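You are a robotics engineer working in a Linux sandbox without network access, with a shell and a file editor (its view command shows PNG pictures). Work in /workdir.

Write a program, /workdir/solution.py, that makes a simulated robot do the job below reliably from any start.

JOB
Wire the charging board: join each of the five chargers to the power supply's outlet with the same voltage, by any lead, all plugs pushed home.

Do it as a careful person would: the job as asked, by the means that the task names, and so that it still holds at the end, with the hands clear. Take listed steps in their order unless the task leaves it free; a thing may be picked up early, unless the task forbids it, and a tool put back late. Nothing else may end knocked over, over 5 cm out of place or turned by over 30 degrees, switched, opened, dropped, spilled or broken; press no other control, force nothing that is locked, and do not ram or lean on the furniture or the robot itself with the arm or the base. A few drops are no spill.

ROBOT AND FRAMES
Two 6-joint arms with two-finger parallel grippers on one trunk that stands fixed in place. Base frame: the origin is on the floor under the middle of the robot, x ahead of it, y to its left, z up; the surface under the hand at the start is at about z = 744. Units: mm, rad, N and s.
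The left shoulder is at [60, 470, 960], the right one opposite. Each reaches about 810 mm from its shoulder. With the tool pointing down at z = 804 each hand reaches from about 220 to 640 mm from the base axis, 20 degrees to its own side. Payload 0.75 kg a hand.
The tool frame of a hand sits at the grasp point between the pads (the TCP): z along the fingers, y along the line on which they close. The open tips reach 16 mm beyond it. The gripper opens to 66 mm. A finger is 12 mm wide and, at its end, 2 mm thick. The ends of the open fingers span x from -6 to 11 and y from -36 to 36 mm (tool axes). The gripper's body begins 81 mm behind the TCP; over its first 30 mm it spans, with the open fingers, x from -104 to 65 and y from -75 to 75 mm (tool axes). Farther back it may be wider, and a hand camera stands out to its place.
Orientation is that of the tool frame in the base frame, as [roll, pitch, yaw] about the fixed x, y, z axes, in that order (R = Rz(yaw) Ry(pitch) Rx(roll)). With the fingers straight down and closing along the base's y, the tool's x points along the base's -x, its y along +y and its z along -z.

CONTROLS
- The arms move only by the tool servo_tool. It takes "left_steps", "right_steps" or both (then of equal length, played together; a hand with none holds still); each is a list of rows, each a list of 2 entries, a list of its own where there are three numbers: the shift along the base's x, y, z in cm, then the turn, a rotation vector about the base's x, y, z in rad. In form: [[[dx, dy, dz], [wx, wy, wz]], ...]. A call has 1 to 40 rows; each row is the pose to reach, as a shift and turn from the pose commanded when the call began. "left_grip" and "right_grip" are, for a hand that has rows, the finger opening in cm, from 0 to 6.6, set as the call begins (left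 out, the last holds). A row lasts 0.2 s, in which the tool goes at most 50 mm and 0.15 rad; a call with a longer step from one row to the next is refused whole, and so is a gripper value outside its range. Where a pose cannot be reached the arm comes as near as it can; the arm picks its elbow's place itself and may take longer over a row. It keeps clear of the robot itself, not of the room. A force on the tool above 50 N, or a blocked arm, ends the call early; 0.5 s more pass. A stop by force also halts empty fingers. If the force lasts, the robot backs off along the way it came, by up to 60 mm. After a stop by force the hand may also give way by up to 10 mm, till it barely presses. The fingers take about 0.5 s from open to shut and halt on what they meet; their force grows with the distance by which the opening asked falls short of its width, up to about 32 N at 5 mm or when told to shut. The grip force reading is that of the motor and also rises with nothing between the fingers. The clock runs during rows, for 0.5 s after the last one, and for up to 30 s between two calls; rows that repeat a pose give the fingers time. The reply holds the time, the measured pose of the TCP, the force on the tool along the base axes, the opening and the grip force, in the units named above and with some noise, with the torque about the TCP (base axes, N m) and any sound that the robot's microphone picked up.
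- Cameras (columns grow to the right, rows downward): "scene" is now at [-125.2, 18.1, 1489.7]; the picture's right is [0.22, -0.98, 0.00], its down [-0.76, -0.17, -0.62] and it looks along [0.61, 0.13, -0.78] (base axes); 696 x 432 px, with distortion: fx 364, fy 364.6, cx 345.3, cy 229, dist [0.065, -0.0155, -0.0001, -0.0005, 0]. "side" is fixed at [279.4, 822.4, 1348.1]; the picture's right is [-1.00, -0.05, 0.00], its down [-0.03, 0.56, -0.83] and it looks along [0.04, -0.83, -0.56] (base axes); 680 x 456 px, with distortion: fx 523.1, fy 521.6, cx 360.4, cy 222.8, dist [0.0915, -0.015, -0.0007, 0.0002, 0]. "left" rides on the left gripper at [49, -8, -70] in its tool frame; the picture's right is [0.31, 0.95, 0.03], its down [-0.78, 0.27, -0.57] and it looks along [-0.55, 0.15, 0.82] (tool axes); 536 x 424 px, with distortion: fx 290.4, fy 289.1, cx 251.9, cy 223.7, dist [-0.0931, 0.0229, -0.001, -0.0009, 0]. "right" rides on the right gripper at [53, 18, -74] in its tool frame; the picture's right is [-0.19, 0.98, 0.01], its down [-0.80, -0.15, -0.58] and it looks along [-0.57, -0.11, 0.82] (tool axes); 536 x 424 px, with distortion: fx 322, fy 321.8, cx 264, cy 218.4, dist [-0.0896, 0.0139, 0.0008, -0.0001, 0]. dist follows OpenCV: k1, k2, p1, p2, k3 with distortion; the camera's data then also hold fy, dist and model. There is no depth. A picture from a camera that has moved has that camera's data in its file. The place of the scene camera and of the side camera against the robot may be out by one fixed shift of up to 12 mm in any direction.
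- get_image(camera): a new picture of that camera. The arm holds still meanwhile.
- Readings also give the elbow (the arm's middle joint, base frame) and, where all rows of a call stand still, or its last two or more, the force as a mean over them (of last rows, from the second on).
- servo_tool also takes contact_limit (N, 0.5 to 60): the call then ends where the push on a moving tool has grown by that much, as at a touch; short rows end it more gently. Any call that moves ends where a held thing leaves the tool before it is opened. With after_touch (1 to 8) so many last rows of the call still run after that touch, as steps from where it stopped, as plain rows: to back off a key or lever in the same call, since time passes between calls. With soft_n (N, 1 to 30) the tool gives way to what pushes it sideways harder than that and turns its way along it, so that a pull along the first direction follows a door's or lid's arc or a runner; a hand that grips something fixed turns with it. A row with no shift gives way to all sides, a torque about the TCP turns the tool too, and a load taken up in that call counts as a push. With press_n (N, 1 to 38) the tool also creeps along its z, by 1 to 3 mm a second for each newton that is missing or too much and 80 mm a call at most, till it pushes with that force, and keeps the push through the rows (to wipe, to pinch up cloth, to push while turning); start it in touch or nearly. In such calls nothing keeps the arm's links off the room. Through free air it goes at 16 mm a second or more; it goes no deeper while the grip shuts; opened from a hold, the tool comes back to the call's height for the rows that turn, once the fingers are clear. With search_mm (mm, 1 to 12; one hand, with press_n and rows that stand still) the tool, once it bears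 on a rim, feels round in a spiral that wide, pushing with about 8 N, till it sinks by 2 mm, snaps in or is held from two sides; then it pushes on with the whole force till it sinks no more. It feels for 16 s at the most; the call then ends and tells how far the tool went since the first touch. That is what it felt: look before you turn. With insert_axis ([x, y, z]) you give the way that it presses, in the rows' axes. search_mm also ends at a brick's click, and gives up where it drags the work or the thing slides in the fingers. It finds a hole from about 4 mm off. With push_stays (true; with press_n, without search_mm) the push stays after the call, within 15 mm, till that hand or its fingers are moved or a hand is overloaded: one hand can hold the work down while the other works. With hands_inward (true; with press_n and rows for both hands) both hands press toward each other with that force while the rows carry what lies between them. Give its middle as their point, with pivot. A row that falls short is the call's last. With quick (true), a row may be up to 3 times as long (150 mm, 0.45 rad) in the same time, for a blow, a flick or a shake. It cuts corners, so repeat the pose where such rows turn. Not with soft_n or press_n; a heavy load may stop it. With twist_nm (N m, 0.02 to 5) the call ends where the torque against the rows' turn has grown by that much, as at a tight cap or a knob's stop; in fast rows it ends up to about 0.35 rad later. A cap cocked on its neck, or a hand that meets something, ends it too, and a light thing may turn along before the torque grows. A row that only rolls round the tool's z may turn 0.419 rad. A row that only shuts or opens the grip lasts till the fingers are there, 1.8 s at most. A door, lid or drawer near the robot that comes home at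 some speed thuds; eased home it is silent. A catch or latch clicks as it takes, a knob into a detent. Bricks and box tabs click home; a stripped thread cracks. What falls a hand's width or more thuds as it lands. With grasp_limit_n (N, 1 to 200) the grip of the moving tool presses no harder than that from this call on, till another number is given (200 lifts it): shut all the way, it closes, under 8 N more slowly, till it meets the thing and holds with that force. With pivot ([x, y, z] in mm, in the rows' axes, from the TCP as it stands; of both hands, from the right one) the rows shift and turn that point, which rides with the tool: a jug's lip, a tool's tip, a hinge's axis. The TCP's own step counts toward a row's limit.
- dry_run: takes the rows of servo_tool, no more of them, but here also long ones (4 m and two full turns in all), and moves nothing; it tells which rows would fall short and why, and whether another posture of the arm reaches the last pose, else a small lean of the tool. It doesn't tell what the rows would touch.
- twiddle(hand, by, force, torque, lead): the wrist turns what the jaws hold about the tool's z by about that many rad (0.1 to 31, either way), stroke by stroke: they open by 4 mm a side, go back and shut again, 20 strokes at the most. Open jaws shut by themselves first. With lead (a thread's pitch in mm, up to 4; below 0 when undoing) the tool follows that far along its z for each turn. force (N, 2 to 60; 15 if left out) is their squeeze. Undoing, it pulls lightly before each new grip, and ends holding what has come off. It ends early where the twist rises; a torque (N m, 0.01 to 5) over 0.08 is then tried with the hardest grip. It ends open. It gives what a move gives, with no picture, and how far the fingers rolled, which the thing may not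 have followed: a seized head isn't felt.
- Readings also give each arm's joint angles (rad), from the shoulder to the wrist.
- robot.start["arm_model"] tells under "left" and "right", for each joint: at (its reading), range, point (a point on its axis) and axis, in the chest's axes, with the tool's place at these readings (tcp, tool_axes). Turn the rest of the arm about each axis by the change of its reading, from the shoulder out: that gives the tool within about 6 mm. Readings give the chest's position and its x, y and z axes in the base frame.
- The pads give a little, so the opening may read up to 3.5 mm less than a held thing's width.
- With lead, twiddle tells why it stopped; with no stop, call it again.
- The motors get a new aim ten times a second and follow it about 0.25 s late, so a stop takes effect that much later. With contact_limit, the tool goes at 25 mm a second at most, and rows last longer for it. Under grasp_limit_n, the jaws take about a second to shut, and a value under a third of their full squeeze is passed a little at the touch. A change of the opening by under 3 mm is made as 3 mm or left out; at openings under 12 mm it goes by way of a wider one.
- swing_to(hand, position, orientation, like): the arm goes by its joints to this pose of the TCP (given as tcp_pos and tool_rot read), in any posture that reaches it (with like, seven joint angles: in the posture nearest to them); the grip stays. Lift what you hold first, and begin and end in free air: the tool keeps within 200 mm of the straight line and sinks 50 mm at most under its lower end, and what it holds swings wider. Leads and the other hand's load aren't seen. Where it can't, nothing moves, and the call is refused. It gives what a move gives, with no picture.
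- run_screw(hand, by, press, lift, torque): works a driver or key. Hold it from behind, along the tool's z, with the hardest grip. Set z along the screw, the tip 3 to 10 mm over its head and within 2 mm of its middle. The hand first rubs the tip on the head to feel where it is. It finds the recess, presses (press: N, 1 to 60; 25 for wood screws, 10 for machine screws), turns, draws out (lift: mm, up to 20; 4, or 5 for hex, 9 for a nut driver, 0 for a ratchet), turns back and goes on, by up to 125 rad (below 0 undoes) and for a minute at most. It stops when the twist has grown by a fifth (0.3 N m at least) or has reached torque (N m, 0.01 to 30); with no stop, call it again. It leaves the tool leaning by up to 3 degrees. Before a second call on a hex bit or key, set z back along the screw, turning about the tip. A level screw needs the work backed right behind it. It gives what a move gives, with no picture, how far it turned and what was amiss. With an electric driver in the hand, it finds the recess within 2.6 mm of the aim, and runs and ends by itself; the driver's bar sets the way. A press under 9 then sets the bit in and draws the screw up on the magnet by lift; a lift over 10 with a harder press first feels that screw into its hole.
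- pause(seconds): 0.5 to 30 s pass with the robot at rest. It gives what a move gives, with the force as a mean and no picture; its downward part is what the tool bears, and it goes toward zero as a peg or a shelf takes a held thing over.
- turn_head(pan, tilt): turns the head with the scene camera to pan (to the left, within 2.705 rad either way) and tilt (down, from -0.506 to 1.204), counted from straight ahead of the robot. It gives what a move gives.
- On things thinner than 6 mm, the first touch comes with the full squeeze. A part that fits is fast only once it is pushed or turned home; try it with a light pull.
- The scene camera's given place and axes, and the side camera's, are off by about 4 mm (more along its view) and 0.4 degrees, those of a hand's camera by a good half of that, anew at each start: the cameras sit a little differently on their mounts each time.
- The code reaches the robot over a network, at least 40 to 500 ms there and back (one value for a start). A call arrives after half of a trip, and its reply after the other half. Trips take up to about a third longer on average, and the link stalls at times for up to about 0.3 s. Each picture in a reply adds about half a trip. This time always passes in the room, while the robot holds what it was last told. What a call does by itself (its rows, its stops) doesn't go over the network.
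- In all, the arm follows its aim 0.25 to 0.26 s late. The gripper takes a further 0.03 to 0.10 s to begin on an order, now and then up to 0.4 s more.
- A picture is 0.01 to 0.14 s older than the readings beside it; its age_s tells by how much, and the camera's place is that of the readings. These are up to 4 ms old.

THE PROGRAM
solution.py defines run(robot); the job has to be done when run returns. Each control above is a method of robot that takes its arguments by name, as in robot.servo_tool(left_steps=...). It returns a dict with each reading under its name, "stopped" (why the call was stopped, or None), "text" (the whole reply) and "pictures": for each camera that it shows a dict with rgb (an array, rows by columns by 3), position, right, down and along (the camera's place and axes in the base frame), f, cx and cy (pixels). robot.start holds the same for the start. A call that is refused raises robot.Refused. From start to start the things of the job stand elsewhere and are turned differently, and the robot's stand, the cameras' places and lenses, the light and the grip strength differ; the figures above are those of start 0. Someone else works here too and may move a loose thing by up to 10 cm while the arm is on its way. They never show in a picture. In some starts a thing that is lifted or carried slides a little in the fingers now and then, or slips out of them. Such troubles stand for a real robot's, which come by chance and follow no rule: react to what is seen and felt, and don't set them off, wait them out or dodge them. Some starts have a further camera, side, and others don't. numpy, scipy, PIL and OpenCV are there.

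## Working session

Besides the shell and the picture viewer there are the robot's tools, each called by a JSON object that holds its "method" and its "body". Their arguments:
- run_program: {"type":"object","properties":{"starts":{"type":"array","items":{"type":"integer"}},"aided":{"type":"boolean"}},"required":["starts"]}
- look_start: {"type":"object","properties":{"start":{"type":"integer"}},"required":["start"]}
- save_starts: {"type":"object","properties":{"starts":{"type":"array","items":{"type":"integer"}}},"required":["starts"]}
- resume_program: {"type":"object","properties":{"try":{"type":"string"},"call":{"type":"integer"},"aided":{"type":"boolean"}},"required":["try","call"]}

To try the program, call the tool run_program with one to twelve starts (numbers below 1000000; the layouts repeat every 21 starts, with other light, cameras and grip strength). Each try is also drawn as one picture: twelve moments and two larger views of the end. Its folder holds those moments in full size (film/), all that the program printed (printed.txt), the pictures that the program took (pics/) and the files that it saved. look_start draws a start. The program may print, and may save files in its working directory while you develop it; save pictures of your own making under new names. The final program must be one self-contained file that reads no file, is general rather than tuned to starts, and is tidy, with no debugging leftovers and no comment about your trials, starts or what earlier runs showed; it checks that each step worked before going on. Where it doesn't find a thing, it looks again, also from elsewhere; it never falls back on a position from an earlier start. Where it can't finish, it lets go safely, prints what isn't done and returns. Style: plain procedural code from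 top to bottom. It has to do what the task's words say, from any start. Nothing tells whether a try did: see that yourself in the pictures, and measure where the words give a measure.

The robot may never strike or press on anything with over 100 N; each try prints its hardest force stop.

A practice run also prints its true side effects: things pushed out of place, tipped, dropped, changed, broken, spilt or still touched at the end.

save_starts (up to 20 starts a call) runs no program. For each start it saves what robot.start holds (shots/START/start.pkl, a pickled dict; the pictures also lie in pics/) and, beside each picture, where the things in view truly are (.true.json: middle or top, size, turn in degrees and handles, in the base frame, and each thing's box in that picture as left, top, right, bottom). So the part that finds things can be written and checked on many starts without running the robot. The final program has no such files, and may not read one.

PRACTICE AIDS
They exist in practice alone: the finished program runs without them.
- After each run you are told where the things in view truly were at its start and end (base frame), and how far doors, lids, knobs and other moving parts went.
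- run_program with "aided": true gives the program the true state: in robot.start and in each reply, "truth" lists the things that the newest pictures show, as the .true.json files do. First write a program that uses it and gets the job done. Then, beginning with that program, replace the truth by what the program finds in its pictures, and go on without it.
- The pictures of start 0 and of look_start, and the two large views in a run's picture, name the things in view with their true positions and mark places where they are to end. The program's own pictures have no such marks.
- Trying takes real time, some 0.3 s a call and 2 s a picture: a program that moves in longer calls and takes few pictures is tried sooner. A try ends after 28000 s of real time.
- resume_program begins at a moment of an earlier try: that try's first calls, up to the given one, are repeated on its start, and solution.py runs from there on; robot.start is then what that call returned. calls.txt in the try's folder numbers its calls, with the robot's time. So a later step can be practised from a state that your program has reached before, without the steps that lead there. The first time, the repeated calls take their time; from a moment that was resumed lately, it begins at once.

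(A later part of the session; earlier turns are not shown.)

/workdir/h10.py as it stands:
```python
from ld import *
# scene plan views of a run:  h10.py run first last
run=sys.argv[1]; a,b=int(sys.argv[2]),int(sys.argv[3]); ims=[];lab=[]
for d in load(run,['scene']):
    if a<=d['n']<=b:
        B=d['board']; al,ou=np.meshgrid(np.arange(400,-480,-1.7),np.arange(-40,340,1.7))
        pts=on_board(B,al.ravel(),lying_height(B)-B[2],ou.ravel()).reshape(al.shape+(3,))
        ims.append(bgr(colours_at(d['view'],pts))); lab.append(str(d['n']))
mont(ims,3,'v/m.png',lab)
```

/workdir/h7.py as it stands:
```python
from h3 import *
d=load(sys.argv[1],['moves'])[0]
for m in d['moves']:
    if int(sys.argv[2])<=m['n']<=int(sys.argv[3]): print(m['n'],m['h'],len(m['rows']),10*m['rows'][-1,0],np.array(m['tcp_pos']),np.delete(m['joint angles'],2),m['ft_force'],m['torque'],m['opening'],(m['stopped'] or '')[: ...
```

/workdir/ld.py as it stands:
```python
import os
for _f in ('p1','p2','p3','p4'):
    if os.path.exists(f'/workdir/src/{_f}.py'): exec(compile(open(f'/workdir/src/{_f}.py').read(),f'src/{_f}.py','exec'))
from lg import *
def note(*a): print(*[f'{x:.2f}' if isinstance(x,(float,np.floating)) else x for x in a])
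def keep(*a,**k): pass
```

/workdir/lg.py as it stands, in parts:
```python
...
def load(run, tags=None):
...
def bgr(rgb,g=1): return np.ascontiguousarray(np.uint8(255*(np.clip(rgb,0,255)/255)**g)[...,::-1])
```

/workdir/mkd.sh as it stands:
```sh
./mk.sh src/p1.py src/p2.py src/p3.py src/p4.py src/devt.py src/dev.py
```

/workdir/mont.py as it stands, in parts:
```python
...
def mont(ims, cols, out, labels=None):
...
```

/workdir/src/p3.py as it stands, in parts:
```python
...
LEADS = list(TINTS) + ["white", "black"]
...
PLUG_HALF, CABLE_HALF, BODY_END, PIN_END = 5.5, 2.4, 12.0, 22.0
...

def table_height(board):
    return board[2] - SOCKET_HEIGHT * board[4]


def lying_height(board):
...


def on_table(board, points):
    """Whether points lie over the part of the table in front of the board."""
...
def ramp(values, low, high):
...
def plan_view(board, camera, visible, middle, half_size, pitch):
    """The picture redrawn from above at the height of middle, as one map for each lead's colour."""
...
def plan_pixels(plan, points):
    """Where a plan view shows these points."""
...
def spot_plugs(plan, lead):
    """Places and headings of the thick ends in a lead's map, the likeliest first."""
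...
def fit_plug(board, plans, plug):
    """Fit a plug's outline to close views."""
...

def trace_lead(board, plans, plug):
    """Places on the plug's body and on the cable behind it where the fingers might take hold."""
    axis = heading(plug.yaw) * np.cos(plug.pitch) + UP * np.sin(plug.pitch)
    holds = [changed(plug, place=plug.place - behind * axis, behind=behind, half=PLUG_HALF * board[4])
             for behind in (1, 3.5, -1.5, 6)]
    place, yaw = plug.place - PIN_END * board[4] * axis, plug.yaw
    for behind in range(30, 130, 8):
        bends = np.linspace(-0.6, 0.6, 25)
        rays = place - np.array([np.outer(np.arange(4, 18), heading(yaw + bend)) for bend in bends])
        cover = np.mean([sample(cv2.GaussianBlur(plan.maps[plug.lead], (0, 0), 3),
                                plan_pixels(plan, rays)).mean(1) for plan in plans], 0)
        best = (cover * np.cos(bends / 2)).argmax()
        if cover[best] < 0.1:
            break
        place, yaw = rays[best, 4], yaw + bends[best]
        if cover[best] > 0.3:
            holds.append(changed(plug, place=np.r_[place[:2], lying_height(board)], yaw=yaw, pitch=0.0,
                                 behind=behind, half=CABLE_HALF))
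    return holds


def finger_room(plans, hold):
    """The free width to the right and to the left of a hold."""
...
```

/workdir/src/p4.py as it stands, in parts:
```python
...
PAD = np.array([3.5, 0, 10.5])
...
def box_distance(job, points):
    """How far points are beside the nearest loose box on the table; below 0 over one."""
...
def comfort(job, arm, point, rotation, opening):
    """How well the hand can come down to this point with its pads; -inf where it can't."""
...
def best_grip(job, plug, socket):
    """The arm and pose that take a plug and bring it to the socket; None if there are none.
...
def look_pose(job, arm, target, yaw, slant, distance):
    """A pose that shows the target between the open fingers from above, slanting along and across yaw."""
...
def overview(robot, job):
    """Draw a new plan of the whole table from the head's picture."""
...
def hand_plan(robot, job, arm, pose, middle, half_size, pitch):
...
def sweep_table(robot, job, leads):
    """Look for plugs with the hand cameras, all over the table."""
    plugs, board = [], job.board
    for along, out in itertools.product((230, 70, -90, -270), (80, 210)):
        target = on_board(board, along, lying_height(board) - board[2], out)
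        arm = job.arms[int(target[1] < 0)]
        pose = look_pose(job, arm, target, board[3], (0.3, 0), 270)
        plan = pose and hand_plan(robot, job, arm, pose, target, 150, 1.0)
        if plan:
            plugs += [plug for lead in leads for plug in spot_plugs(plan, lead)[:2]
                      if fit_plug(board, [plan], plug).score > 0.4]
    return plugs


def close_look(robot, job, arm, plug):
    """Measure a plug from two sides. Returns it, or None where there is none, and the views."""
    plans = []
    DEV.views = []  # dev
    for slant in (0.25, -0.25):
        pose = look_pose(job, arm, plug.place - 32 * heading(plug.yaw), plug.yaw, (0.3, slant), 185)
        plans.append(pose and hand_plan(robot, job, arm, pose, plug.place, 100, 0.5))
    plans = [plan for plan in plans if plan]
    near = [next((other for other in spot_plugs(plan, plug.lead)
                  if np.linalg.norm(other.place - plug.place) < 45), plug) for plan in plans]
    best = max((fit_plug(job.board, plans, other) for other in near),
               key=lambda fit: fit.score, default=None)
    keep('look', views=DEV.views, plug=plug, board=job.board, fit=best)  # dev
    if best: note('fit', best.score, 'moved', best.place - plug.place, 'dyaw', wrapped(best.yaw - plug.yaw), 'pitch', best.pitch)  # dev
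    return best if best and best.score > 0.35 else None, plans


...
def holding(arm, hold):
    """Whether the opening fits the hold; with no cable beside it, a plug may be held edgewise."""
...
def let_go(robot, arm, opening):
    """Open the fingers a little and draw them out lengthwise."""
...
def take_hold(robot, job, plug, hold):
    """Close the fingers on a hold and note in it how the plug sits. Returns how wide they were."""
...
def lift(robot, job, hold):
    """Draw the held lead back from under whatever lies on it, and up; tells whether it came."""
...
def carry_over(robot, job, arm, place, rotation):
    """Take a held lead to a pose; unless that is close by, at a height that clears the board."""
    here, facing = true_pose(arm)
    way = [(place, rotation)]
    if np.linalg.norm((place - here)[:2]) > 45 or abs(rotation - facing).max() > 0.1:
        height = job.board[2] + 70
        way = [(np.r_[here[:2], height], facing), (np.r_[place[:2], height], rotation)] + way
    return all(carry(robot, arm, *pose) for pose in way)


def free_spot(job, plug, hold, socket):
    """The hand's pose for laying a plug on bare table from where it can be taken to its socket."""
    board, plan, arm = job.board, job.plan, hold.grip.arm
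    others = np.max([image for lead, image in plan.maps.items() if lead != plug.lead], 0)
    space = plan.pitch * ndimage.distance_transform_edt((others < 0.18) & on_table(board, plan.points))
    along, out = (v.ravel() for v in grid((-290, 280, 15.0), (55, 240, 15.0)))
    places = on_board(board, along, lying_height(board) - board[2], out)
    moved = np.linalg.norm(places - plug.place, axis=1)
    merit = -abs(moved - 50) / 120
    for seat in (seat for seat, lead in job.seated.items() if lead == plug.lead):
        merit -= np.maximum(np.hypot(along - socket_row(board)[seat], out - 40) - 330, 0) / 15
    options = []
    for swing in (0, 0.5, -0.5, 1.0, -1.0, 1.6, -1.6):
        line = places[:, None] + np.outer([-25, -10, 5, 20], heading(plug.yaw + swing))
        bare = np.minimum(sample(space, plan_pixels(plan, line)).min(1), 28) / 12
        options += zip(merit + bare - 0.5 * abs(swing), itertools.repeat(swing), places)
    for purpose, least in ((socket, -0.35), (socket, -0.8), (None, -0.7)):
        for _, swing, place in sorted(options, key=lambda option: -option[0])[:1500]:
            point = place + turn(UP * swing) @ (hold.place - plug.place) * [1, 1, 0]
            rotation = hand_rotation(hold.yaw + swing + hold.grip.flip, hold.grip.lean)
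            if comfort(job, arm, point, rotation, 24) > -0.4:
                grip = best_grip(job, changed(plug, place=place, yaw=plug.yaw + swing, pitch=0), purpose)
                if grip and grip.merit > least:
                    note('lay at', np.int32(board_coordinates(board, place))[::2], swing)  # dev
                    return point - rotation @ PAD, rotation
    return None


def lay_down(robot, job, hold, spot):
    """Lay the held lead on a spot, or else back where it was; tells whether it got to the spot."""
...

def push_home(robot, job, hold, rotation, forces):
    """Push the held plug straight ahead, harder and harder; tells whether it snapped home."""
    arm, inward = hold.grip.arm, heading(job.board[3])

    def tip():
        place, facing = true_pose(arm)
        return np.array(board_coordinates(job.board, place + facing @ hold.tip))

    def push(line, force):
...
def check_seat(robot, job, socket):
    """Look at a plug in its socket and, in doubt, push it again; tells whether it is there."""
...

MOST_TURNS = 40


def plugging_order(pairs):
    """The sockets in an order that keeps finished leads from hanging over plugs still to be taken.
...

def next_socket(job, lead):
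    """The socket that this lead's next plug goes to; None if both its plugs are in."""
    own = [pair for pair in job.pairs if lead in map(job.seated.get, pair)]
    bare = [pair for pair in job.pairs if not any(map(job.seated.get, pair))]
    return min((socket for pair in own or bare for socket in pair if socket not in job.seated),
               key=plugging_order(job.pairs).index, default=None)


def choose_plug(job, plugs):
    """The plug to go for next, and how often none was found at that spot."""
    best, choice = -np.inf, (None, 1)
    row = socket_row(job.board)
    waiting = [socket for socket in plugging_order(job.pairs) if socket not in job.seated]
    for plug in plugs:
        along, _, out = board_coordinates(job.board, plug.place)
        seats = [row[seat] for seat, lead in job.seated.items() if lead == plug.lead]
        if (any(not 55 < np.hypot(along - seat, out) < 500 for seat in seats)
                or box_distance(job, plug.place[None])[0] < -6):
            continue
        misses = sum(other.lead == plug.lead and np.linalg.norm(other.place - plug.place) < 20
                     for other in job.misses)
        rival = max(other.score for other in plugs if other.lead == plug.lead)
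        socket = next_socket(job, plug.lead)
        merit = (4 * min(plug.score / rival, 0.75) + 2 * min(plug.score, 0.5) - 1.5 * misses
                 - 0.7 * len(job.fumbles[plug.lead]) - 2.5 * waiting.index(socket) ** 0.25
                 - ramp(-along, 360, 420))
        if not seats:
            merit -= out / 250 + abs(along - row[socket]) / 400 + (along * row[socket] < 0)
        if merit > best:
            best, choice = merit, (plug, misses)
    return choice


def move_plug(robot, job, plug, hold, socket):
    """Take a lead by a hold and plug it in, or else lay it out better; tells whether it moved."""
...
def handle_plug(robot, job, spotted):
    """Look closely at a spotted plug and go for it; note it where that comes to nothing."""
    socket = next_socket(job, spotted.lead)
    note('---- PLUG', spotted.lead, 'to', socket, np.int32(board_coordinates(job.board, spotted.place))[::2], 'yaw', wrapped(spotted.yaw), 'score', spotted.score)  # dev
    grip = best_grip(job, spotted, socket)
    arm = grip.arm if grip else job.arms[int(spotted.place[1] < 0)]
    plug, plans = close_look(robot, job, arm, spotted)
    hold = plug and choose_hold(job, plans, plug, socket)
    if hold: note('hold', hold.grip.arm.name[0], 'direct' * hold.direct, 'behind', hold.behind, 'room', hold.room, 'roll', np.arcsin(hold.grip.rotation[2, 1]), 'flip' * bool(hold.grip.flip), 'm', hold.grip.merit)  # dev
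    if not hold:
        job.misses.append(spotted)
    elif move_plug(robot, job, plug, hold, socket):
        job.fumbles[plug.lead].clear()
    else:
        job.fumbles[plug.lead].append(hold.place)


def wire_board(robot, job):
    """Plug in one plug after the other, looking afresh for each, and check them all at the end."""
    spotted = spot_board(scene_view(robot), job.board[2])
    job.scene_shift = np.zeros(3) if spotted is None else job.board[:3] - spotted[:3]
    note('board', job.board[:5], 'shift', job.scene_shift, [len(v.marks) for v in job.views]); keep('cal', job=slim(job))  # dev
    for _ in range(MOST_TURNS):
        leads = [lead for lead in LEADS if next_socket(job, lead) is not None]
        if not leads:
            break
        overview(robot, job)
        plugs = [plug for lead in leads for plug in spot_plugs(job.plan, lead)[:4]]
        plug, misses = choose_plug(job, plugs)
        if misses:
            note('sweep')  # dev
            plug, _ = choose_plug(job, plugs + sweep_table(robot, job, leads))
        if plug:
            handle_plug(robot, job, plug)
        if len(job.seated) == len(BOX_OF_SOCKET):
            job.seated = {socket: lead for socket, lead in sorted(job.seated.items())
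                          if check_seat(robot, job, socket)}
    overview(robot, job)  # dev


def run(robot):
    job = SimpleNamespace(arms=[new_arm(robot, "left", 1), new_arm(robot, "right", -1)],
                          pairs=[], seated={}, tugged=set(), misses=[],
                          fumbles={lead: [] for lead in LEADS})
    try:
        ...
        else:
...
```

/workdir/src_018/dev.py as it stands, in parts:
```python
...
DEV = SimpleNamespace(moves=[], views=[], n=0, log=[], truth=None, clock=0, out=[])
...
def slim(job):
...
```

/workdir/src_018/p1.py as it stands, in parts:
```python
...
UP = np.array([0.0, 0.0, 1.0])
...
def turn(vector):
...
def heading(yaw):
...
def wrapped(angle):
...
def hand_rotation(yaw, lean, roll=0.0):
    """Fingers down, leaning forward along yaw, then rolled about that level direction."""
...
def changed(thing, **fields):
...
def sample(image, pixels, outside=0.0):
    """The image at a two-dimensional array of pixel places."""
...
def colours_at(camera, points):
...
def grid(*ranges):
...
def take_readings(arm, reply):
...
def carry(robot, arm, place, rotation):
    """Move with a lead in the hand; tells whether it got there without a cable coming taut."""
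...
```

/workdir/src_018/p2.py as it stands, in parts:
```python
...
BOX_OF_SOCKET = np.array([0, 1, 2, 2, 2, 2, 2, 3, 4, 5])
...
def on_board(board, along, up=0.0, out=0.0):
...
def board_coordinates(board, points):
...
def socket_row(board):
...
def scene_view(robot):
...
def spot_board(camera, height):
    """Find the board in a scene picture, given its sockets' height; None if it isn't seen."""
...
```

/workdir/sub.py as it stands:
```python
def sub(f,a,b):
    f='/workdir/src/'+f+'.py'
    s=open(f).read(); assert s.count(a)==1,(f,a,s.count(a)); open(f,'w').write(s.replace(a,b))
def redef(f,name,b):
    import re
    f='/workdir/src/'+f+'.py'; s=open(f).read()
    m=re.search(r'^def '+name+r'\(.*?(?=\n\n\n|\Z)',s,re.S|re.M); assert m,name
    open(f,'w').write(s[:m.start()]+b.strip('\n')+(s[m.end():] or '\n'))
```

```bash
cd /workdir && cp -r src src_021 && cat > ed1.py <<'E'
from sub import *
redef('p3','spot_plugs','''
def spot(plan, lead, zones, weights=1.0):
    """Places and headings where a lead's map shows a pattern, the likeliest first."""
    stride = round(2 / plan.pitch)
    image = cv2.blur(plan.thin[lead], (stride, stride))[::stride, ::stride]
    x, y = grid(*[(-36, 37, 2.0)] * 2)
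    yaws, scores = np.arange(36) * np.pi / 18, []
    for yaw in yaws:
        ahead, aside = x * np.cos(yaw) + y * np.sin(yaw), y * np.cos(yaw) - x * np.sin(yaw)
        pattern = 0
        for weight, middle, length, side, width in zones:
            inside = (ramp(abs(ahead - middle), length / 2 + 1, length / 2 - 1)
                      * ramp(abs(abs(aside) - side), width / 2 + 1, width / 2 - 1))
            pattern = pattern + weight * inside / inside.sum()
        scores.append(cv2.filter2D(image, -1, pattern, borderType=cv2.BORDER_CONSTANT))
    score, best = weights * np.max(scores, 0), np.argmax(scores, 0)
    tops = np.argwhere((score == ndimage.maximum_filter(score, 21)) & (score > 0.15))
    return sorted((SimpleNamespace(lead=lead, place=plan.points[i * stride, j * stride], pitch=0.0,
                                   yaw=yaws[best[i, j]], score=score[i, j]) for i, j in tops),
                  key=lambda found: -found.score)


def free_space(board, plan, lead):
    """How far each point of a plan is from the other leads and from the table's edges."""
    others = np.max([image for other, image in plan.maps.items() if other != lead], 0)
    bare = (others < 0.18) & on_table(board, plan.points)
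    return plan.pitch * ndimage.distance_transform_edt(bare)
''')
sub('p3','''

def table_height''','''
# A plug and a stretch of cable from above, as zones: weight, how far ahead, length, how far to
# either side, width.
PLUG_ZONES = [(1, 0, 22, 0, 12), (0.4, -23, 18, 0, 6), (-0.7, 26, 16, 0, 16),
              (-0.9, 0, 44, 14.5, 7)]
CABLE_ZONES = [(1, 0, 44, 0, 5), (-2, 0, 44, 11, 7)]


def table_height''')
sub('p3','''def trace_lead''','''def fit_cable(board, plans, stretch):
    """Fit a straight stretch of cable to close views; its place is where to take hold of it."""
    images = [cv2.GaussianBlur(plan.maps[stretch.lead], (0, 0), 3) for plan in plans]

    def fit(aside, up, bend):
        place, yaw = stretch.place + aside * heading(stretch.yaw + np.pi / 2), stretch.yaw + bend
        line = place + up * UP + np.outer(np.arange(-15, 16), heading(yaw))
        score = min(sample(image, plan_pixels(plan, line[None])).mean()
                    for plan, image in zip(plans, images))
        return changed(stretch, place=place, yaw=yaw, score=score, half=CABLE_HALF)

    ways = itertools.product(range(-20, 21), range(-6, 25, 3), np.linspace(-0.4, 0.4, 9))
    return max(itertools.starmap(fit, ways), key=lambda hold: hold.score)


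def trace_lead''')
s=open('src/p3.py').read().replace('def fit_cable(board, plans','def fit_cable(plans'); open('src/p3.py','w').write(s)
sub('p4','spot_plugs(plan, lead)[:2]','spot(plan, lead, PLUG_ZONES)[:2]')
redef('p4','close_look','''
def close_views(robot, job, arm, thing):
    """Plan views of a plug or a stretch of cable, from either side."""
    plans = []
    DEV.views = []  # dev
    for slant in (0.25, -0.25):
        target = thing.place - 32 * heading(thing.yaw)
        pose = look_pose(job, arm, target, thing.yaw, (0.3, slant), 185)
        plans.append(pose and hand_plan(robot, job, arm, pose, thing.place, 100, 0.5))
    return [plan for plan in plans if plan]


def measure_plug(job, plans, plug):
    """The plug that close views show at about this one's place; None where there is none."""
    near = [next((other for other in spot(plan, plug.lead, PLUG_ZONES)
                  if np.linalg.norm(other.place - plug.place) < 45), plug) for plan in plans]
    best = max((fit_plug(job.board, plans, other) for other in near),
               key=lambda fit: fit.score, default=None)
    keep('look', views=DEV.views, plug=plug, board=job.board, fit=best)  # dev
    if best: note('fit', best.score, 'moved', best.place - plug.place, 'dyaw', wrapped(best.yaw - plug.yaw), 'pitch', best.pitch)  # dev
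    return best if best and best.score > 0.35 else None


def spot_cable(job, lead, anchor):
    """Free stretches of a lead's cable well away from its plugged end, heading away from it."""
    plan = job.plan
    distance = np.linalg.norm(plan.points - anchor, axis=2)
    weights = (ramp(distance, 60, 300) ** 0.5 * ramp(distance, 400, 330)
               * ramp(free_space(job.board, plan, lead), 4, 14) * ramp(job.box_distances, 20, 40))
    stretches = spot(plan, lead, CABLE_ZONES, 2 * weights)
    for stretch in stretches:
        stretch.yaw += np.pi * (heading(stretch.yaw) @ (stretch.place - anchor) < 0)
    return stretches
''')
sub('p4','''    others = np.max([image for lead, image in plan.maps.items() if lead != plug.lead], 0)
    space = plan.pitch * ndimage.distance_transform_edt((others < 0.18) & on_table(board, plan.points))
''','''    space = free_space(board, plan, plug.lead)
''')
E
python3 ed1.py; grep -n "spot\b" src/p4.py src/p2.py | cut -c1-140
cat > k3.py <<'E'
from ld import *
ims=[];lab=[]
for a in sys.argv[1:]:
  run,n,lead=a.split(':')
  L=load('runs/'+run,['scene','cal']); job=L[0]['job']; s=[d for d in L if d['tag']=='scene' and d['n']>=int(n)][0]
  b=job.board; c=s['view']; job.seated=s['seated']
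  P=job.plan=plan_view(b,c,np.ones(c.rgb.shape[:2]),on_board(b,-40,lying_height(b)-b[2],140),(210,460),2.0)
  job.box_distances=2*(ndimage.distance_transform_edt(~P.boxes)-ndimage.distance_transform_edt(P.boxes))
  seat=[k for k,v in job.seated.items() if v==lead][0]
  anchor=on_board(b,socket_row(b)[seat],lying_height(b)-b[2],35)
  S=spot_cable(job,lead,anchor); im=cv2.resize(bgr(colours_at(c,P.points)),None,fx=1,fy=1)
  for k,t in enumerate(S[:5]):
    g=best_grip(job,t,None)
    print(run,lead,np.int32(board_coordinates(b,t.place))[::2],round(t.score,2),g and round(g.merit,2))
    p=np.int32(plan_pixels(P,np.array([t.place,t.place+30*heading(t.yaw)])))
    cv2.arrowedLine(im,tuple(p[0].tolist()),tuple(p[1].tolist()),(0,255,0) if k==0 else (255,0,255),1,tipLength=.4)
  ims.append(im[::-1,::-1].copy()); lab.append(a[9:])
mont(ims,3,'v/m.png',lab)
E
python3 k3.py 021_start72:333:white 021_start69:391:black 021_start69:304:white 021_start81:380:black 021_start64:333:white 021_start69:191:blue
```

```text
src/p4.py:139:            plugs += [plug for lead in leads for plug in spot(plan, lead, PLUG_ZONES)[:2]
src/p4.py:157:    near = [next((other for other in spot(plan, plug.lead, PLUG_ZONES)
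src/p4.py:172:    stretches = spot(plan, lead, CABLE_ZONES, 2 * weights)
src/p4.py:257:def free_spot(job, plug, hold, socket):
src/p4.py:284:def lay_down(robot, job, hold, spot):
src/p4.py:285:    """Lay the held lead on a spot, or else back where it was; tells whether it got to the spot."""
src/p4.py:294:    moved = spot is not None and lower(*spot)
src/p4.py:409:    """The plug to go for next, and how often none was found at that spot."""
src/p4.py:446:    return arm.opening < EMPTY or lay_down(robot, job, hold, free_spot(job, plug, hold, socket))
021_start72 white [-56 146] 0.51 0.0
021_start72 white [-162  111] 0.18 0.0
021_start69 black [-259  212] 0.44 -0.22
021_start69 white [ 97 167] 0.62 -0.12
021_start69 white [  0 170] 0.43 -0.24
021_start69 white [-90 162] 0.37 0.0
021_start69 white [-146  138] 0.23 0.0
021_start81 black [  9 164] 0.67 -0.43
021_start81 black [-33 141] 0.56 -0.31
021_start81 black [-81 122] 0.31 -0.2
021_start81 black [-133   96] 0.21 -0.22
021_start81 black [-164   82] 0.16 -0.19
021_start64 white [-80 138] 0.62 0.0
021_start64 white [ 10 141] 0.42 0.0
021_start64 white [-172  112] 0.33 0.0
021_start64 white [126 145] 0.29 0.0
021_start64 white [-138  123] 0.29 0.0
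021_start69 blue [-183   71] 1.0 0.0
021_start69 blue [-42 111] 0.44 0.0
021_start69 blue [109 112] 0.21 -0.37
```

View /workdir/v/m.png

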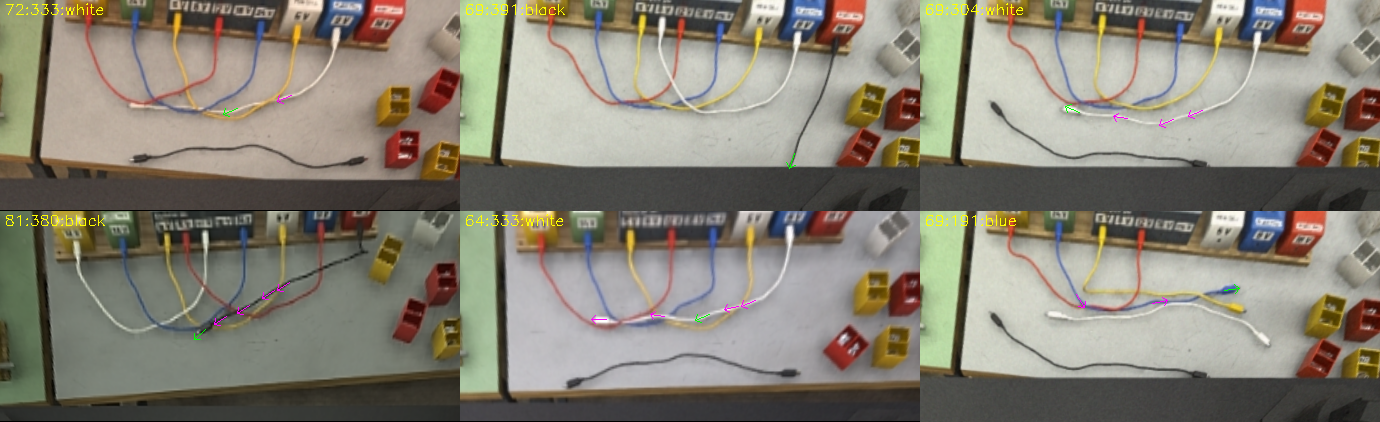

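```bash
cd /workdir && cat > ed2.py <<'E'
from sub import *
import re
for f in ('p3','p4'):
    s=open(f'src/{f}.py').read(); s=re.sub(r'(?<![_\w])spot\(plan','spot_shapes(plan',s); open(f'src/{f}.py','w').write(s)
redef('p3','fit_cable','''
def fit_cable(plans, stretch):
    """Fit a straight stretch of cable to close views, as a place to take hold of it."""
    images = [cv2.GaussianBlur(plan.maps[stretch.lead], (0, 0), 3) for plan in plans]

    def fit(aside, up, bend):
        place, yaw = stretch.place + aside * heading(stretch.yaw + np.pi / 2), stretch.yaw + bend
        lines = (place + up * UP + np.outer(np.arange(-15, 16), heading(yaw))
                 + np.outer([-5, 0, 5], heading(yaw + np.pi / 2))[:, None])
        score = min(sample(image, plan_pixels(plan, lines)).mean(1) @ [-1, 1, -1]
                    for plan, image in zip(plans, images))
        return changed(stretch, place=place, yaw=yaw, score=score, half=CABLE_HALF, direct=False)

    ways = itertools.product(range(-20, 21), range(-6, 25, 3), np.linspace(-0.4, 0.4, 9))
    return max(itertools.starmap(fit, ways), key=lambda hold: hold.score)
''')
sub('p4','ramp(distance, 400, 330)','ramp(distance, 360, 280)')
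sub('p4','''def push_home''','''def take_cable(robot, job, lead, anchor):
    """Take hold of a lead's cable somewhere beyond its plugged end; None if that fails."""
    for stretch in spot_cable(job, lead, anchor)[:3]:
        grip = best_grip(job, stretch, None)
        plans = grip and close_views(robot, job, grip.arm, stretch)
        if not plans:
            continue
        hold = fit_cable(plans, stretch)
        hold.room, hold.grip = finger_room(plans, hold), best_grip(job, hold, None)
        note('cable', np.int32(board_coordinates(job.board, hold.place))[::2], hold.score, hold.room); keep('cable', views=DEV.views, hold=hold)  # dev
        if hold.score > 0.2 and hold.room.min() > 2 and hold.grip:
            opening = take_hold(robot, job, hold, hold)
            if holding(hold.grip.arm, hold):
                return hold
            let_go(robot, hold.grip.arm, opening)
    return None


def pulled_spot(job, hold, anchor):
    """The hand's pose for laying a cable well back from its hold, slack toward the plugged end."""
    reach, beyond = hold.place - anchor, hold.place + 60 * heading(hold.yaw)
    best, spot = -np.inf, None
    for swing, share in itertools.product(np.arange(-2, 2.1, 0.1), (0.87, 0.7, 0.5)):
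        point = anchor + share * turn(UP * swing) @ reach
        rotation = hand_rotation(hold.yaw + hold.grip.flip + swing / 3, hold.grip.lean)
        along, _, out = board_coordinates(job.board, point)
        merit = out / 3 - abs(np.linalg.norm(point - beyond) - 260)
        if (merit > best and abs(along) < 290 and 65 < out < 230
                and comfort(job, hold.grip.arm, point, rotation, 24) > -0.4):
            best, spot = merit, (point + 8 * UP - rotation @ PAD, rotation)
    return spot


def pull_out(robot, job, lead):
    """Pull a half-plugged lead by its cable, to bring its free plug out of hiding."""
    board, seat = job.board, next(seat for seat in job.seated if job.seated[seat] == lead)
    anchor = on_board(board, socket_row(board)[seat], lying_height(board) - board[2], 35)
    hold = take_cable(robot, job, lead, anchor)
    if hold:
        job.tugged |= set(job.seated)
        came = lift(robot, job, hold)
        lay_down(robot, job, hold, pulled_spot(job, hold, anchor) if came else None)


def push_home''')
redef('p4','next_socket','''
def open_sockets(job, lead):
    """The sockets that this lead's next plug may go to, in order; none if both its plugs are in."""
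    own = [pair for pair in job.pairs if lead in map(job.seated.get, pair)]
    bare = [pair for pair in job.pairs if not any(map(job.seated.get, pair))]
    return sorted((socket for pair in own or bare for socket in pair if socket not in job.seated),
                  key=plugging_order(job.pairs).index)


def socket_for(job, plug):
    """The socket for a plug; a lead's first one keeps to its side, or the other would swing wide."""
    side = min if board_coordinates(job.board, plug.place)[0] > -25 else max
    return max(open_sockets(job, plug.lead), key=lambda socket: socket in map(side, job.pairs))
''')
redef('p4','choose_plug','''
def choose_plug(job, plugs):
    """The plug to go for next, and whether it is in its turn and has not been missed before."""
    best, choice = -np.inf, (None, False)
    row = socket_row(job.board)
    waiting = [socket for socket in plugging_order(job.pairs) if socket not in job.seated]
    for plug in plugs:
        along, _, out = board_coordinates(job.board, plug.place)
        seats = [row[seat] for seat, lead in job.seated.items() if lead == plug.lead]
        if (any(not 55 < np.hypot(along - seat, out) < 500 for seat in seats)
                or box_distance(job, plug.place[None])[0] < -6):
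            continue
        misses = sum(np.linalg.norm(place - plug.place) < 20 for place in job.misses[plug.lead])
        rival = max(other.score for other in plugs if other.lead == plug.lead)
        socket = socket_for(job, plug)
        merit = (4 * min(plug.score / rival, 0.75) + 2 * min(plug.score, 0.5) - 1.5 * misses
                 - 0.7 * len(job.fumbles[plug.lead]) - 2.5 * waiting.index(socket) ** 0.25
                 - ramp(-along, 360, 420))
        if not seats:
            merit -= out / 250 + abs(along - row[socket]) / 400
        if merit > best:
            best, choice = merit, (plug, socket == waiting[0] and not misses)
    return choice
''')
sub('p4','socket = next_socket(job, spotted.lead)','socket = socket_for(job, spotted)')
sub('p4','''    plug, plans = close_look(robot, job, arm, spotted)
''','''    plans = close_views(robot, job, arm, spotted)
    plug = measure_plug(job, plans, spotted)
''')
sub('p4','''        job.misses.append(spotted)
    elif move_plug(robot, job, plug, hold, socket):
        job.fumbles[plug.lead].clear()
''','''        job.misses[spotted.lead].append(spotted.place)
    elif move_plug(robot, job, plug, hold, socket):
        job.misses[plug.lead], job.fumbles[plug.lead] = [], []
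''')
redef('p4','wire_board','''
def take_turn(robot, job, leads):
    """Look at the table afresh and get on with one of these leads."""
    overview(robot, job)
    for lead in leads:
        if lead in job.seated.values() and len(job.misses[lead] + job.fumbles[lead]) >= PATIENCE:
            note('---- PLUG pull', lead)  # dev
            job.misses[lead], job.fumbles[lead] = [], []
            pull_out(robot, job, lead)
            return
    plugs = [plug for lead in leads for plug in spot_shapes(job.plan, lead, PLUG_ZONES)[:4]]
    plug, sure = choose_plug(job, plugs)
    if not sure or len(job.misses[plug.lead]) >= 2:
        note('sweep')  # dev
        plug, _ = choose_plug(job, plugs + sweep_table(robot, job, leads))
    if plug:
        handle_plug(robot, job, plug)
    else:
        for lead in set(leads) & set(job.seated.values()):
            pull_out(robot, job, lead)


def wire_board(robot, job):
    """Plug in one plug after the other, and check them all at the end."""
    spotted = spot_board(scene_view(robot), job.board[2])
    job.scene_shift = np.zeros(3) if spotted is None else job.board[:3] - spotted[:3]
    note('board', job.board[:5], 'shift', job.scene_shift, [len(v.marks) for v in job.views]); keep('cal', job=slim(job))  # dev
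    for _ in range(MOST_TURNS):
        leads = [lead for lead in LEADS if open_sockets(job, lead)]
        if not leads:
            break
        take_turn(robot, job, leads)
        if len(job.seated) == len(BOX_OF_SOCKET):
            job.seated = {socket: lead for socket, lead in sorted(job.seated.items())
                          if check_seat(robot, job, socket)}
    overview(robot, job)  # dev
''')
sub('p4','MOST_TURNS = 40\n','''# The turns that the job may take, and the vain ones after which a lead is pulled by its cable.
MOST_TURNS, PATIENCE = 45, 4
''')
sub('p4','''                          pairs=[], seated={}, tugged=set(), misses=[],
''','''                          pairs=[], seated={}, tugged=set(), misses={lead: [] for lead in LEADS},
''')
E
python3 ed2.py
cat > mkr.py <<'E'
# build a resume version: mkr.py RUN CALL
from ld import *
import base64,zlib,pickle,os
L=load('runs/'+sys.argv[1],['scene','cal']); job=L[0]['job']; s=[d for d in L if d['tag']=='scene' and d['n']>=int(sys.argv[2])][0]
job.seated=s['seated']; job.tugged=set(); job.misses={l:[] for l in LEADS}; job.fumbles={l:[] for l in LEADS}
blob=base64.b64encode(zlib.compress(pickle.dumps(job))).decode()
open('src/x3.py','w').write(f'''
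def run(robot):
    job = pickle.loads(zlib.decompress(base64.b64decode("{blob}")))
    for arm in job.arms:
        take_readings(arm, robot.start); arm.lead = np.zeros(6); arm.parked = True
    wire_board(robot, job)
MOST_TURNS = 16
''')
os.system('./mk.sh src/p1.py src/p2.py src/p3.py src/p4.py src/x3.py src/devt.py src/dev.py')
E
python3 mkr.py 021_start69 391; wc solution.py; python3 -m pyflakes solution.py 2>&1 | head
```

```text
  1566   9679 408054 solution.py
python3.13: No module named pyflakes
```

{"method": "resume_program", "body": {"try": "021_start69", "call": 390, "aided": true}}

```text
start 69: the program ran to its end; ended at 1422 s after 312 calls; force stops 0; side effects: none; picture: runs/022_start69/film.png
truly, at the start (base frame, mm): black lead middle [256.0, -85.0, 739.0]; black barrel plug middle [336.0, 107.0, 742.0], turned 118.0 degrees; black barrel plug middle [225.0, -300.0, 742.0], turned -31.0 degrees; red lead middle [405.0, -106.0, 740.0]; red barrel plug middle [360.0, 90.0, 743.0], turned 158.0 degrees; red barrel plug middle [421.0, -320.0, 742.0], turned 161.0 degrees; white lead middle [350.0, -226.0, 739.0]; white barrel plug middle [345.0, -11.0, 742.0], turned 153.0 degrees; white barrel plug middle [296.0, -421.0, 742.0], turned -79.0 degrees; blue lead middle [394.0, -243.0, 739.0]; blue barrel plug middle [370.0, -26.0, 742.0], turned -123.0 degrees; blue barrel plug middle [416.0, -461.0, 742.0], turned 52.0 degrees; yellow lead middle [407.0, -163.0, 740.0]; yellow barrel plug middle [461.0, 46.0, 742.0], turned 162.0 degrees; yellow barrel plug middle [375.0, -379.0, 742.0], turned -77.0 degrees; insert box middle [331.0, -538.0, 758.0], turned -105.0 degrees
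truly, at the end (base frame, mm): black lead middle [258.0, -390.0, 736.0]; black barrel plug middle [443.0, -473.0, 771.0], turned -99.0 degrees; black barrel plug middle [152.0, -340.0, 598.0], turned 177.0 degrees; red lead middle [396.0, -53.0, 752.0]; red barrel plug middle [499.0, 74.0, 771.0], turned 124.0 degrees; red barrel plug middle [474.0, -175.0, 771.0], turned 92.0 degrees; white lead middle [369.0, -260.0, 753.0]; white barrel plug middle [478.0, -138.0, 771.0], turned -100.0 degrees; white barrel plug middle [451.0, -399.0, 771.0], turned 84.0 degrees; blue lead middle [380.0, -126.0, 752.0]; blue barrel plug middle [490.0, -16.0, 771.0], turned -96.0 degrees; blue barrel plug middle [466.0, -250.0, 771.0], turned 133.0 degrees; yellow lead middle [375.0, -192.0, 756.0]; yellow barrel plug middle [481.0, -100.0, 771.0], turned -89.0 degrees; yellow barrel plug middle [458.0, -324.0, 771.0], turned -96.0 degrees; insert box middle [331.0, -538.0, 758.0], turned -105.0 degrees
```

```bash
cd /workdir && grep -A7 "PLUG pull" runs/022_start69/notes.txt | cut -c1-190; grep -c PLUG runs/022_start69/notes.txt; python3 h10.py runs/022_start69 0 400
```

```text
[79 916s] ---- PLUG pull black
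[86 931s] cable [-245  249] 0.61 [12. 12.]
[91 940s] down [1.37 0.6  2.21] [-4.2 -1.6 20.8]
[93 942s] closed 2.10 [ 3.97  0.   12.15] hover 0.02 lateral 2.12
[104 973s] ---- PLUG black to 5 [-25  22] yaw 1.40 score 1.10
[111 989s] fit 0.00 moved [-5.28  1.23 -0.33] dyaw -0.16 pitch 0.00
[114 996s] ---- PLUG black to 5 [-53  23] yaw -1.75 score 1.09
[122 1020s] fit -0.00 moved [-7.44  2.14 -0.1 ] dyaw 0.31 pitch 0.00
--
[181 1141s] ---- PLUG pull black
[188 1155s] cable [-226  246] 0.54 [12. 12.]
[193 1164s] down [-0.81  1.88  1.92] [-3.6 -2.7 18.5]
[195 1166s] closed 1.00 [ 2.54  0.   12.4 ] hover -0.12 lateral 1.83
[206 1196s] ---- PLUG black to 5 [-25  22] yaw 1.40 score 1.12
[213 1213s] fit 0.00 moved [-8.07  3.03 -0.37] dyaw 0.03 pitch 0.00
[216 1220s] ---- PLUG black to 5 [-53  23] yaw -1.75 score 1.06
[224 1243s] fit -0.06 moved [ 3.7  18.37 -0.64] dyaw 0.05 pitch -0.00
--
[283 1362s] ---- PLUG pull black
[290 1377s] cable [-221  241] 0.50 [12. 12.]
[295 1386s] down [-0.24  1.28  1.2 ] [-3.4 -3.1 12.4]
[297 1387s] closed 0.30 [ 2.89  0.   11.7 ] hover -0.28 lateral 1.83
[302 1399s] ---- PLUG black to 5 [-25  22] yaw 1.40 score 1.10
[309 1415s] fit 0.00 moved [-10.63   3.82   0.18] dyaw 0.16 pitch -0.00
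[312 1422s] cpu 42.88
16
```

View /workdir/v/m.png

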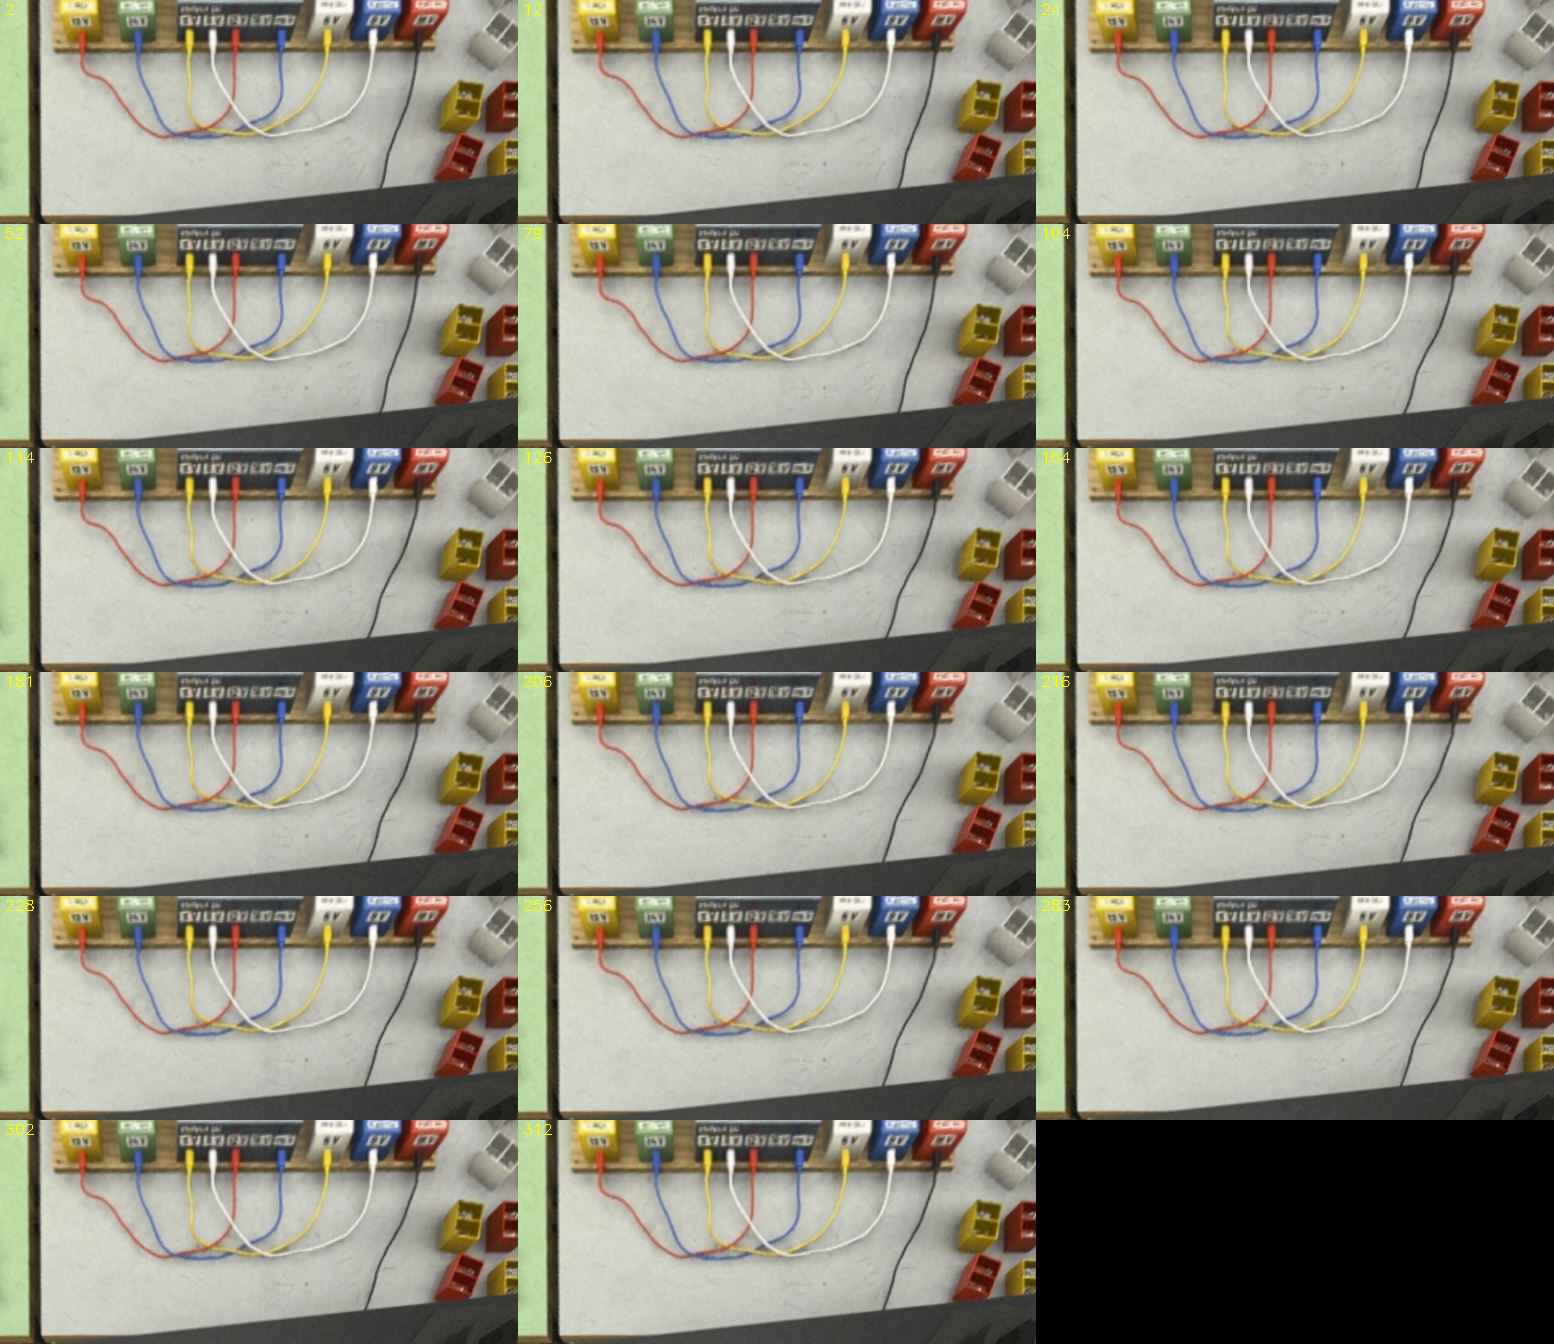

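```bash
cd /workdir && head -1 runs/022_start69/notes.txt; python3 h7.py runs/022_start69 90 103 | cut -c1-200; python3 h7.py runs/022_start69 195 204 | cut -c1-200; grep -h shift runs/02[01]_*/notes.txt runs/01[89]_*/notes.txt | sed 's/.*shift//; s/\] \[.*//' | tr -d '\n'
```

```text
[1 0s] board [ 483.76 -178.91  772.1    -0.11    1.01] shift [-43.67   9.96   0.  ] []
90 right 3 [ 3.42  0.52 -9.68] [ 217.6 -390.   766. ] [ 0.28  0.28  2.51  0.26  0.73 -2.55] [-1.9, 0.8, 3.4] [-0.06, 0.06, 0.0] 14.3 
91 right 5 [  2.52  -0.73 -16.62] [ 217.4 -390.3  752.7] [ 0.28  0.34  2.5   0.27  0.69 -2.57] [-4.2, -1.6, 20.8] [0.05, -0.1, -0.02] 13.3 
93 right 3 [0. 0. 0.] [ 218.5 -389.3  751.9] [ 0.28  0.34  2.5   0.27  0.68 -2.57] [-3.9, -1.1, 13.7] [0.02, 0.01, 0.01] 2.1 
94 right 4 [ 27.03 -12.32   8.07] [ 243.2 -401.3  757.4] [ 0.22  0.35  2.43  0.21  0.75 -2.57] [-3.6, 0.5, 2.6] [0.02, -0.07, -0.14] 2.4 
95 right 6 [ 9.17 10.64 59.36] [ 252.4 -394.9  809.8] [ 0.23  0.17  2.39  0.19  0.95 -2.52] [-0.5, -1.0, -4.1] [0.05, -0.1, 0.0] 2.4 
96 right 3 [-0.61  0.26 29.77] [ 250.7 -393.8  840.8] [ 0.23  0.07  2.37  0.18  1.07 -2.49] [0.0, -0.8, -4.4] [0.06, -0.06, 0.02] 2.4 
97 right 18 [129.62 111.81  -7.1 ] [ 382.3 -283.4  835.2] [ 0.33  0.39  1.89  0.42  1.07 -2.22] [-5.8, -3.5, 1.4] [0.0, 0.02, 0.1] 2.4 
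98 right 6 [ -3.73  -3.76 -58.08] [ 384.5 -284.   780.2] [ 0.33  0.51  1.92  0.47  0.91 -2.3 ] [1.0, 0.6, 2.0] [-0.06, 0.11, -0.02] 2.4 
99 right 5 [  0.36   2.66 -17.57] [ 379.3 -283.9  760.7] [ 0.33  0.56  1.93  0.49  0.87 -2.33] [-2.9, -1.3, 2.3] [-0.06, 0.1, 0.01] 2.4 
100 right 3 [0. 0. 0.] [ 380.1 -283.5  760.6] [ 0.33  0.56  1.93  0.49  0.87 -2.33] [-2.3, -1.4, 2.3] [-0.08, 0.1, 0.04] 20.3 
101 right 5 [ 20.31 -12.8   52.01] [ 394.9 -293.9  802. ] [ 0.29  0.48  1.88  0.44  0.99 -2.29] [-0.8, 1.2, -4.6] [0.05, -0.08, 0.0] 20.3 
102 right 4 [-3.42  3.43 96.55] [ 395.1 -293.7  897.9] [ 0.29  0.29  1.8   0.39  1.24 -2.17] [-0.2, -0.6, -3.6] [0.05, -0.07, 0.04] 20.3 
103 right 25 [ -59.82 -226.84  118.94] [ 340.8 -514.2 1022.4] [-0.17 -0.34  2.05  0.03  1.27 -0.15] [2.7, 0.4, -0.5] [0.04, 0.0, 0.08] 20.3 
195 right 3 [0. 0. 0.] [ 224.5 -374.7  752.3] [ 0.25  0.32  2.53  0.46  0.61 -2.81] [-3.5, -2.6, 12.9] [-0.07, 0.19, 0.12] 1.0 
196 right 4 [ 27.58 -12.93   9.72] [ 251.4 -386.   759.4] [ 0.19  0.32  2.46  0.38  0.68 -2.78] [-4.6, 0.5, 0.6] [0.02, -0.04, -0.03] 0.7 
197 right 6 [ 2.02  0.84 57.17] [ 250.9 -386.8  811. ] [ 0.18  0.13  2.44  0.31  0.89 -2.69] [-1.8, -1.1, -5.1] [0.04, -0.11, 0.03] 0.7 
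198 right 3 [-0.62  0.43 29.17] [ 252.1 -386.4  839.9] [ 0.18  0.04  2.42  0.29  1.   -2.65] [-0.2, -1.2, -5.5] [0.04, -0.1, 0.0] 0.7 
199 right 17 [123.84 107.42  -6.11] [ 377.8 -282.4  835.5] [ 0.34  0.39  1.9   0.41  1.08 -2.24] [-6.1, -2.6, 0.8] [-0.02, -0.03, 0.09] 1.0 
200 right 6 [ -2.57  -1.06 -58.6 ] [ 378.7 -281.   779.6] [ 0.34  0.52  1.92  0.47  0.93 -2.32] [0.8, 0.1, 2.2] [-0.06, 0.08, -0.03] 0.7 
201 right 5 [  7.17   1.01 -15.87] [ 381.8 -281.7  762.6] [ 0.34  0.56  1.92  0.47  0.87 -2.35] [-1.4, -0.5, 2.4] [-0.02, 0.08, 0.04] 0.7 
202 right 3 [0. 0. 0.] [ 382.1 -281.7  762.4] [ 0.34  0.56  1.92  0.47  0.87 -2.35] [-2.4, -1.3, 2.9] [-0.01, 0.08, 0.01] 19.9 
203 right 5 [ 16.79 -13.29  51.08] [ 393.8 -291.4  802.9] [ 0.3   0.48  1.88  0.43  1.   -2.31] [-0.3, 0.6, -4.3] [0.07, -0.1, 0.01] 19.9 
204 right 4 [-3.43  3.37 95.61] [ 395.3 -291.   899.4] [ 0.3   0.29  1.79  0.39  1.25 -2.2 ] [0.0, 0.0, -3.1] [0.09, -0.06, 0.02] 19.9 
 [-2.52  6.8   0.   [-5.44 -0.82  0.   [7.81 3.37 0.   [10.06 13.15  0.   [  8.75 -11.25   0.   [ 1.88 -2.24  0.   [  8.04 -14.03   0.   [1.19 5.02 0.   [-4.35 -4.7   0.   [-2.71 -6.88  0.   [  3.44 -10.45   0.   [ 1.5  -7.34  0.   [-2.26 -0.27  0.   [ 24.08 -13.02   0.   [12.33 -6.23  0.   [-14.85  -5.8    0.   [-2.55  6.05  0.   [-5.21 -0.68  0.   [7.37 3.42 0.   [ 9.84 12.92  0.   [  9.46 -11.13   0.   [ 1.71 -2.5   0.   [  7.78 -13.58   0.   [0.45 4.46 0.  
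```

```bash
cd /workdir && cat > ed3.py <<'E'
from sub import *
sub('p4','''        came = lift(robot, job, hold)
        lay_down''','''        came = lift(robot, job, hold)
        if came and not on_table(board, hold.place + 130 * heading(hold.yaw)):
            # A plug that hangs over the edge comes up only when the cable is raised high.
            high = anchor + (30 + 0.7 * np.linalg.norm(hold.place - anchor)) * UP
            came = carry(robot, hold.grip.arm, high - hold.grip.rotation @ PAD, hold.grip.rotation)
            keep('high', view=scene_view(robot))  # dev
        lay_down''')
sub('p4','''        way = [(np.r_[here[:2], height], facing), (np.r_[place[:2], height], rotation)] + way
''','''        way = [(np.r_[here[:2], max(here[2], height)], facing),
               (np.r_[place[:2], height], rotation)] + way
''')
E
python3 ed3.py; python3 - <<'E'
s=open('/workdir/mkr.py').read()
s=s.replace("    wire_board(robot, job)\nMOST_TURNS = 16","    global spot_board; shift = job.scene_shift; spot_board = lambda *a: job.board[:3] - shift\n    wire_board(robot, job)\nMOST_TURNS = 10; PATIENCE = 2")
open('/workdir/mkr.py','w').write(s)
E
python3 mkr.py 021_start69 391; tail -c 300 src/x3.py
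```

```text
gxHf+93vsyrtqetFfv+7tZwkY0K3/wJvNNGx")))
    for arm in job.arms:
        take_readings(arm, robot.start); arm.lead = np.zeros(6); arm.parked = True
    global spot_board; shift = job.scene_shift; spot_board = lambda *a: job.board[:3] - shift
    wire_board(robot, job)
MOST_TURNS = 10; PATIENCE = 2
```

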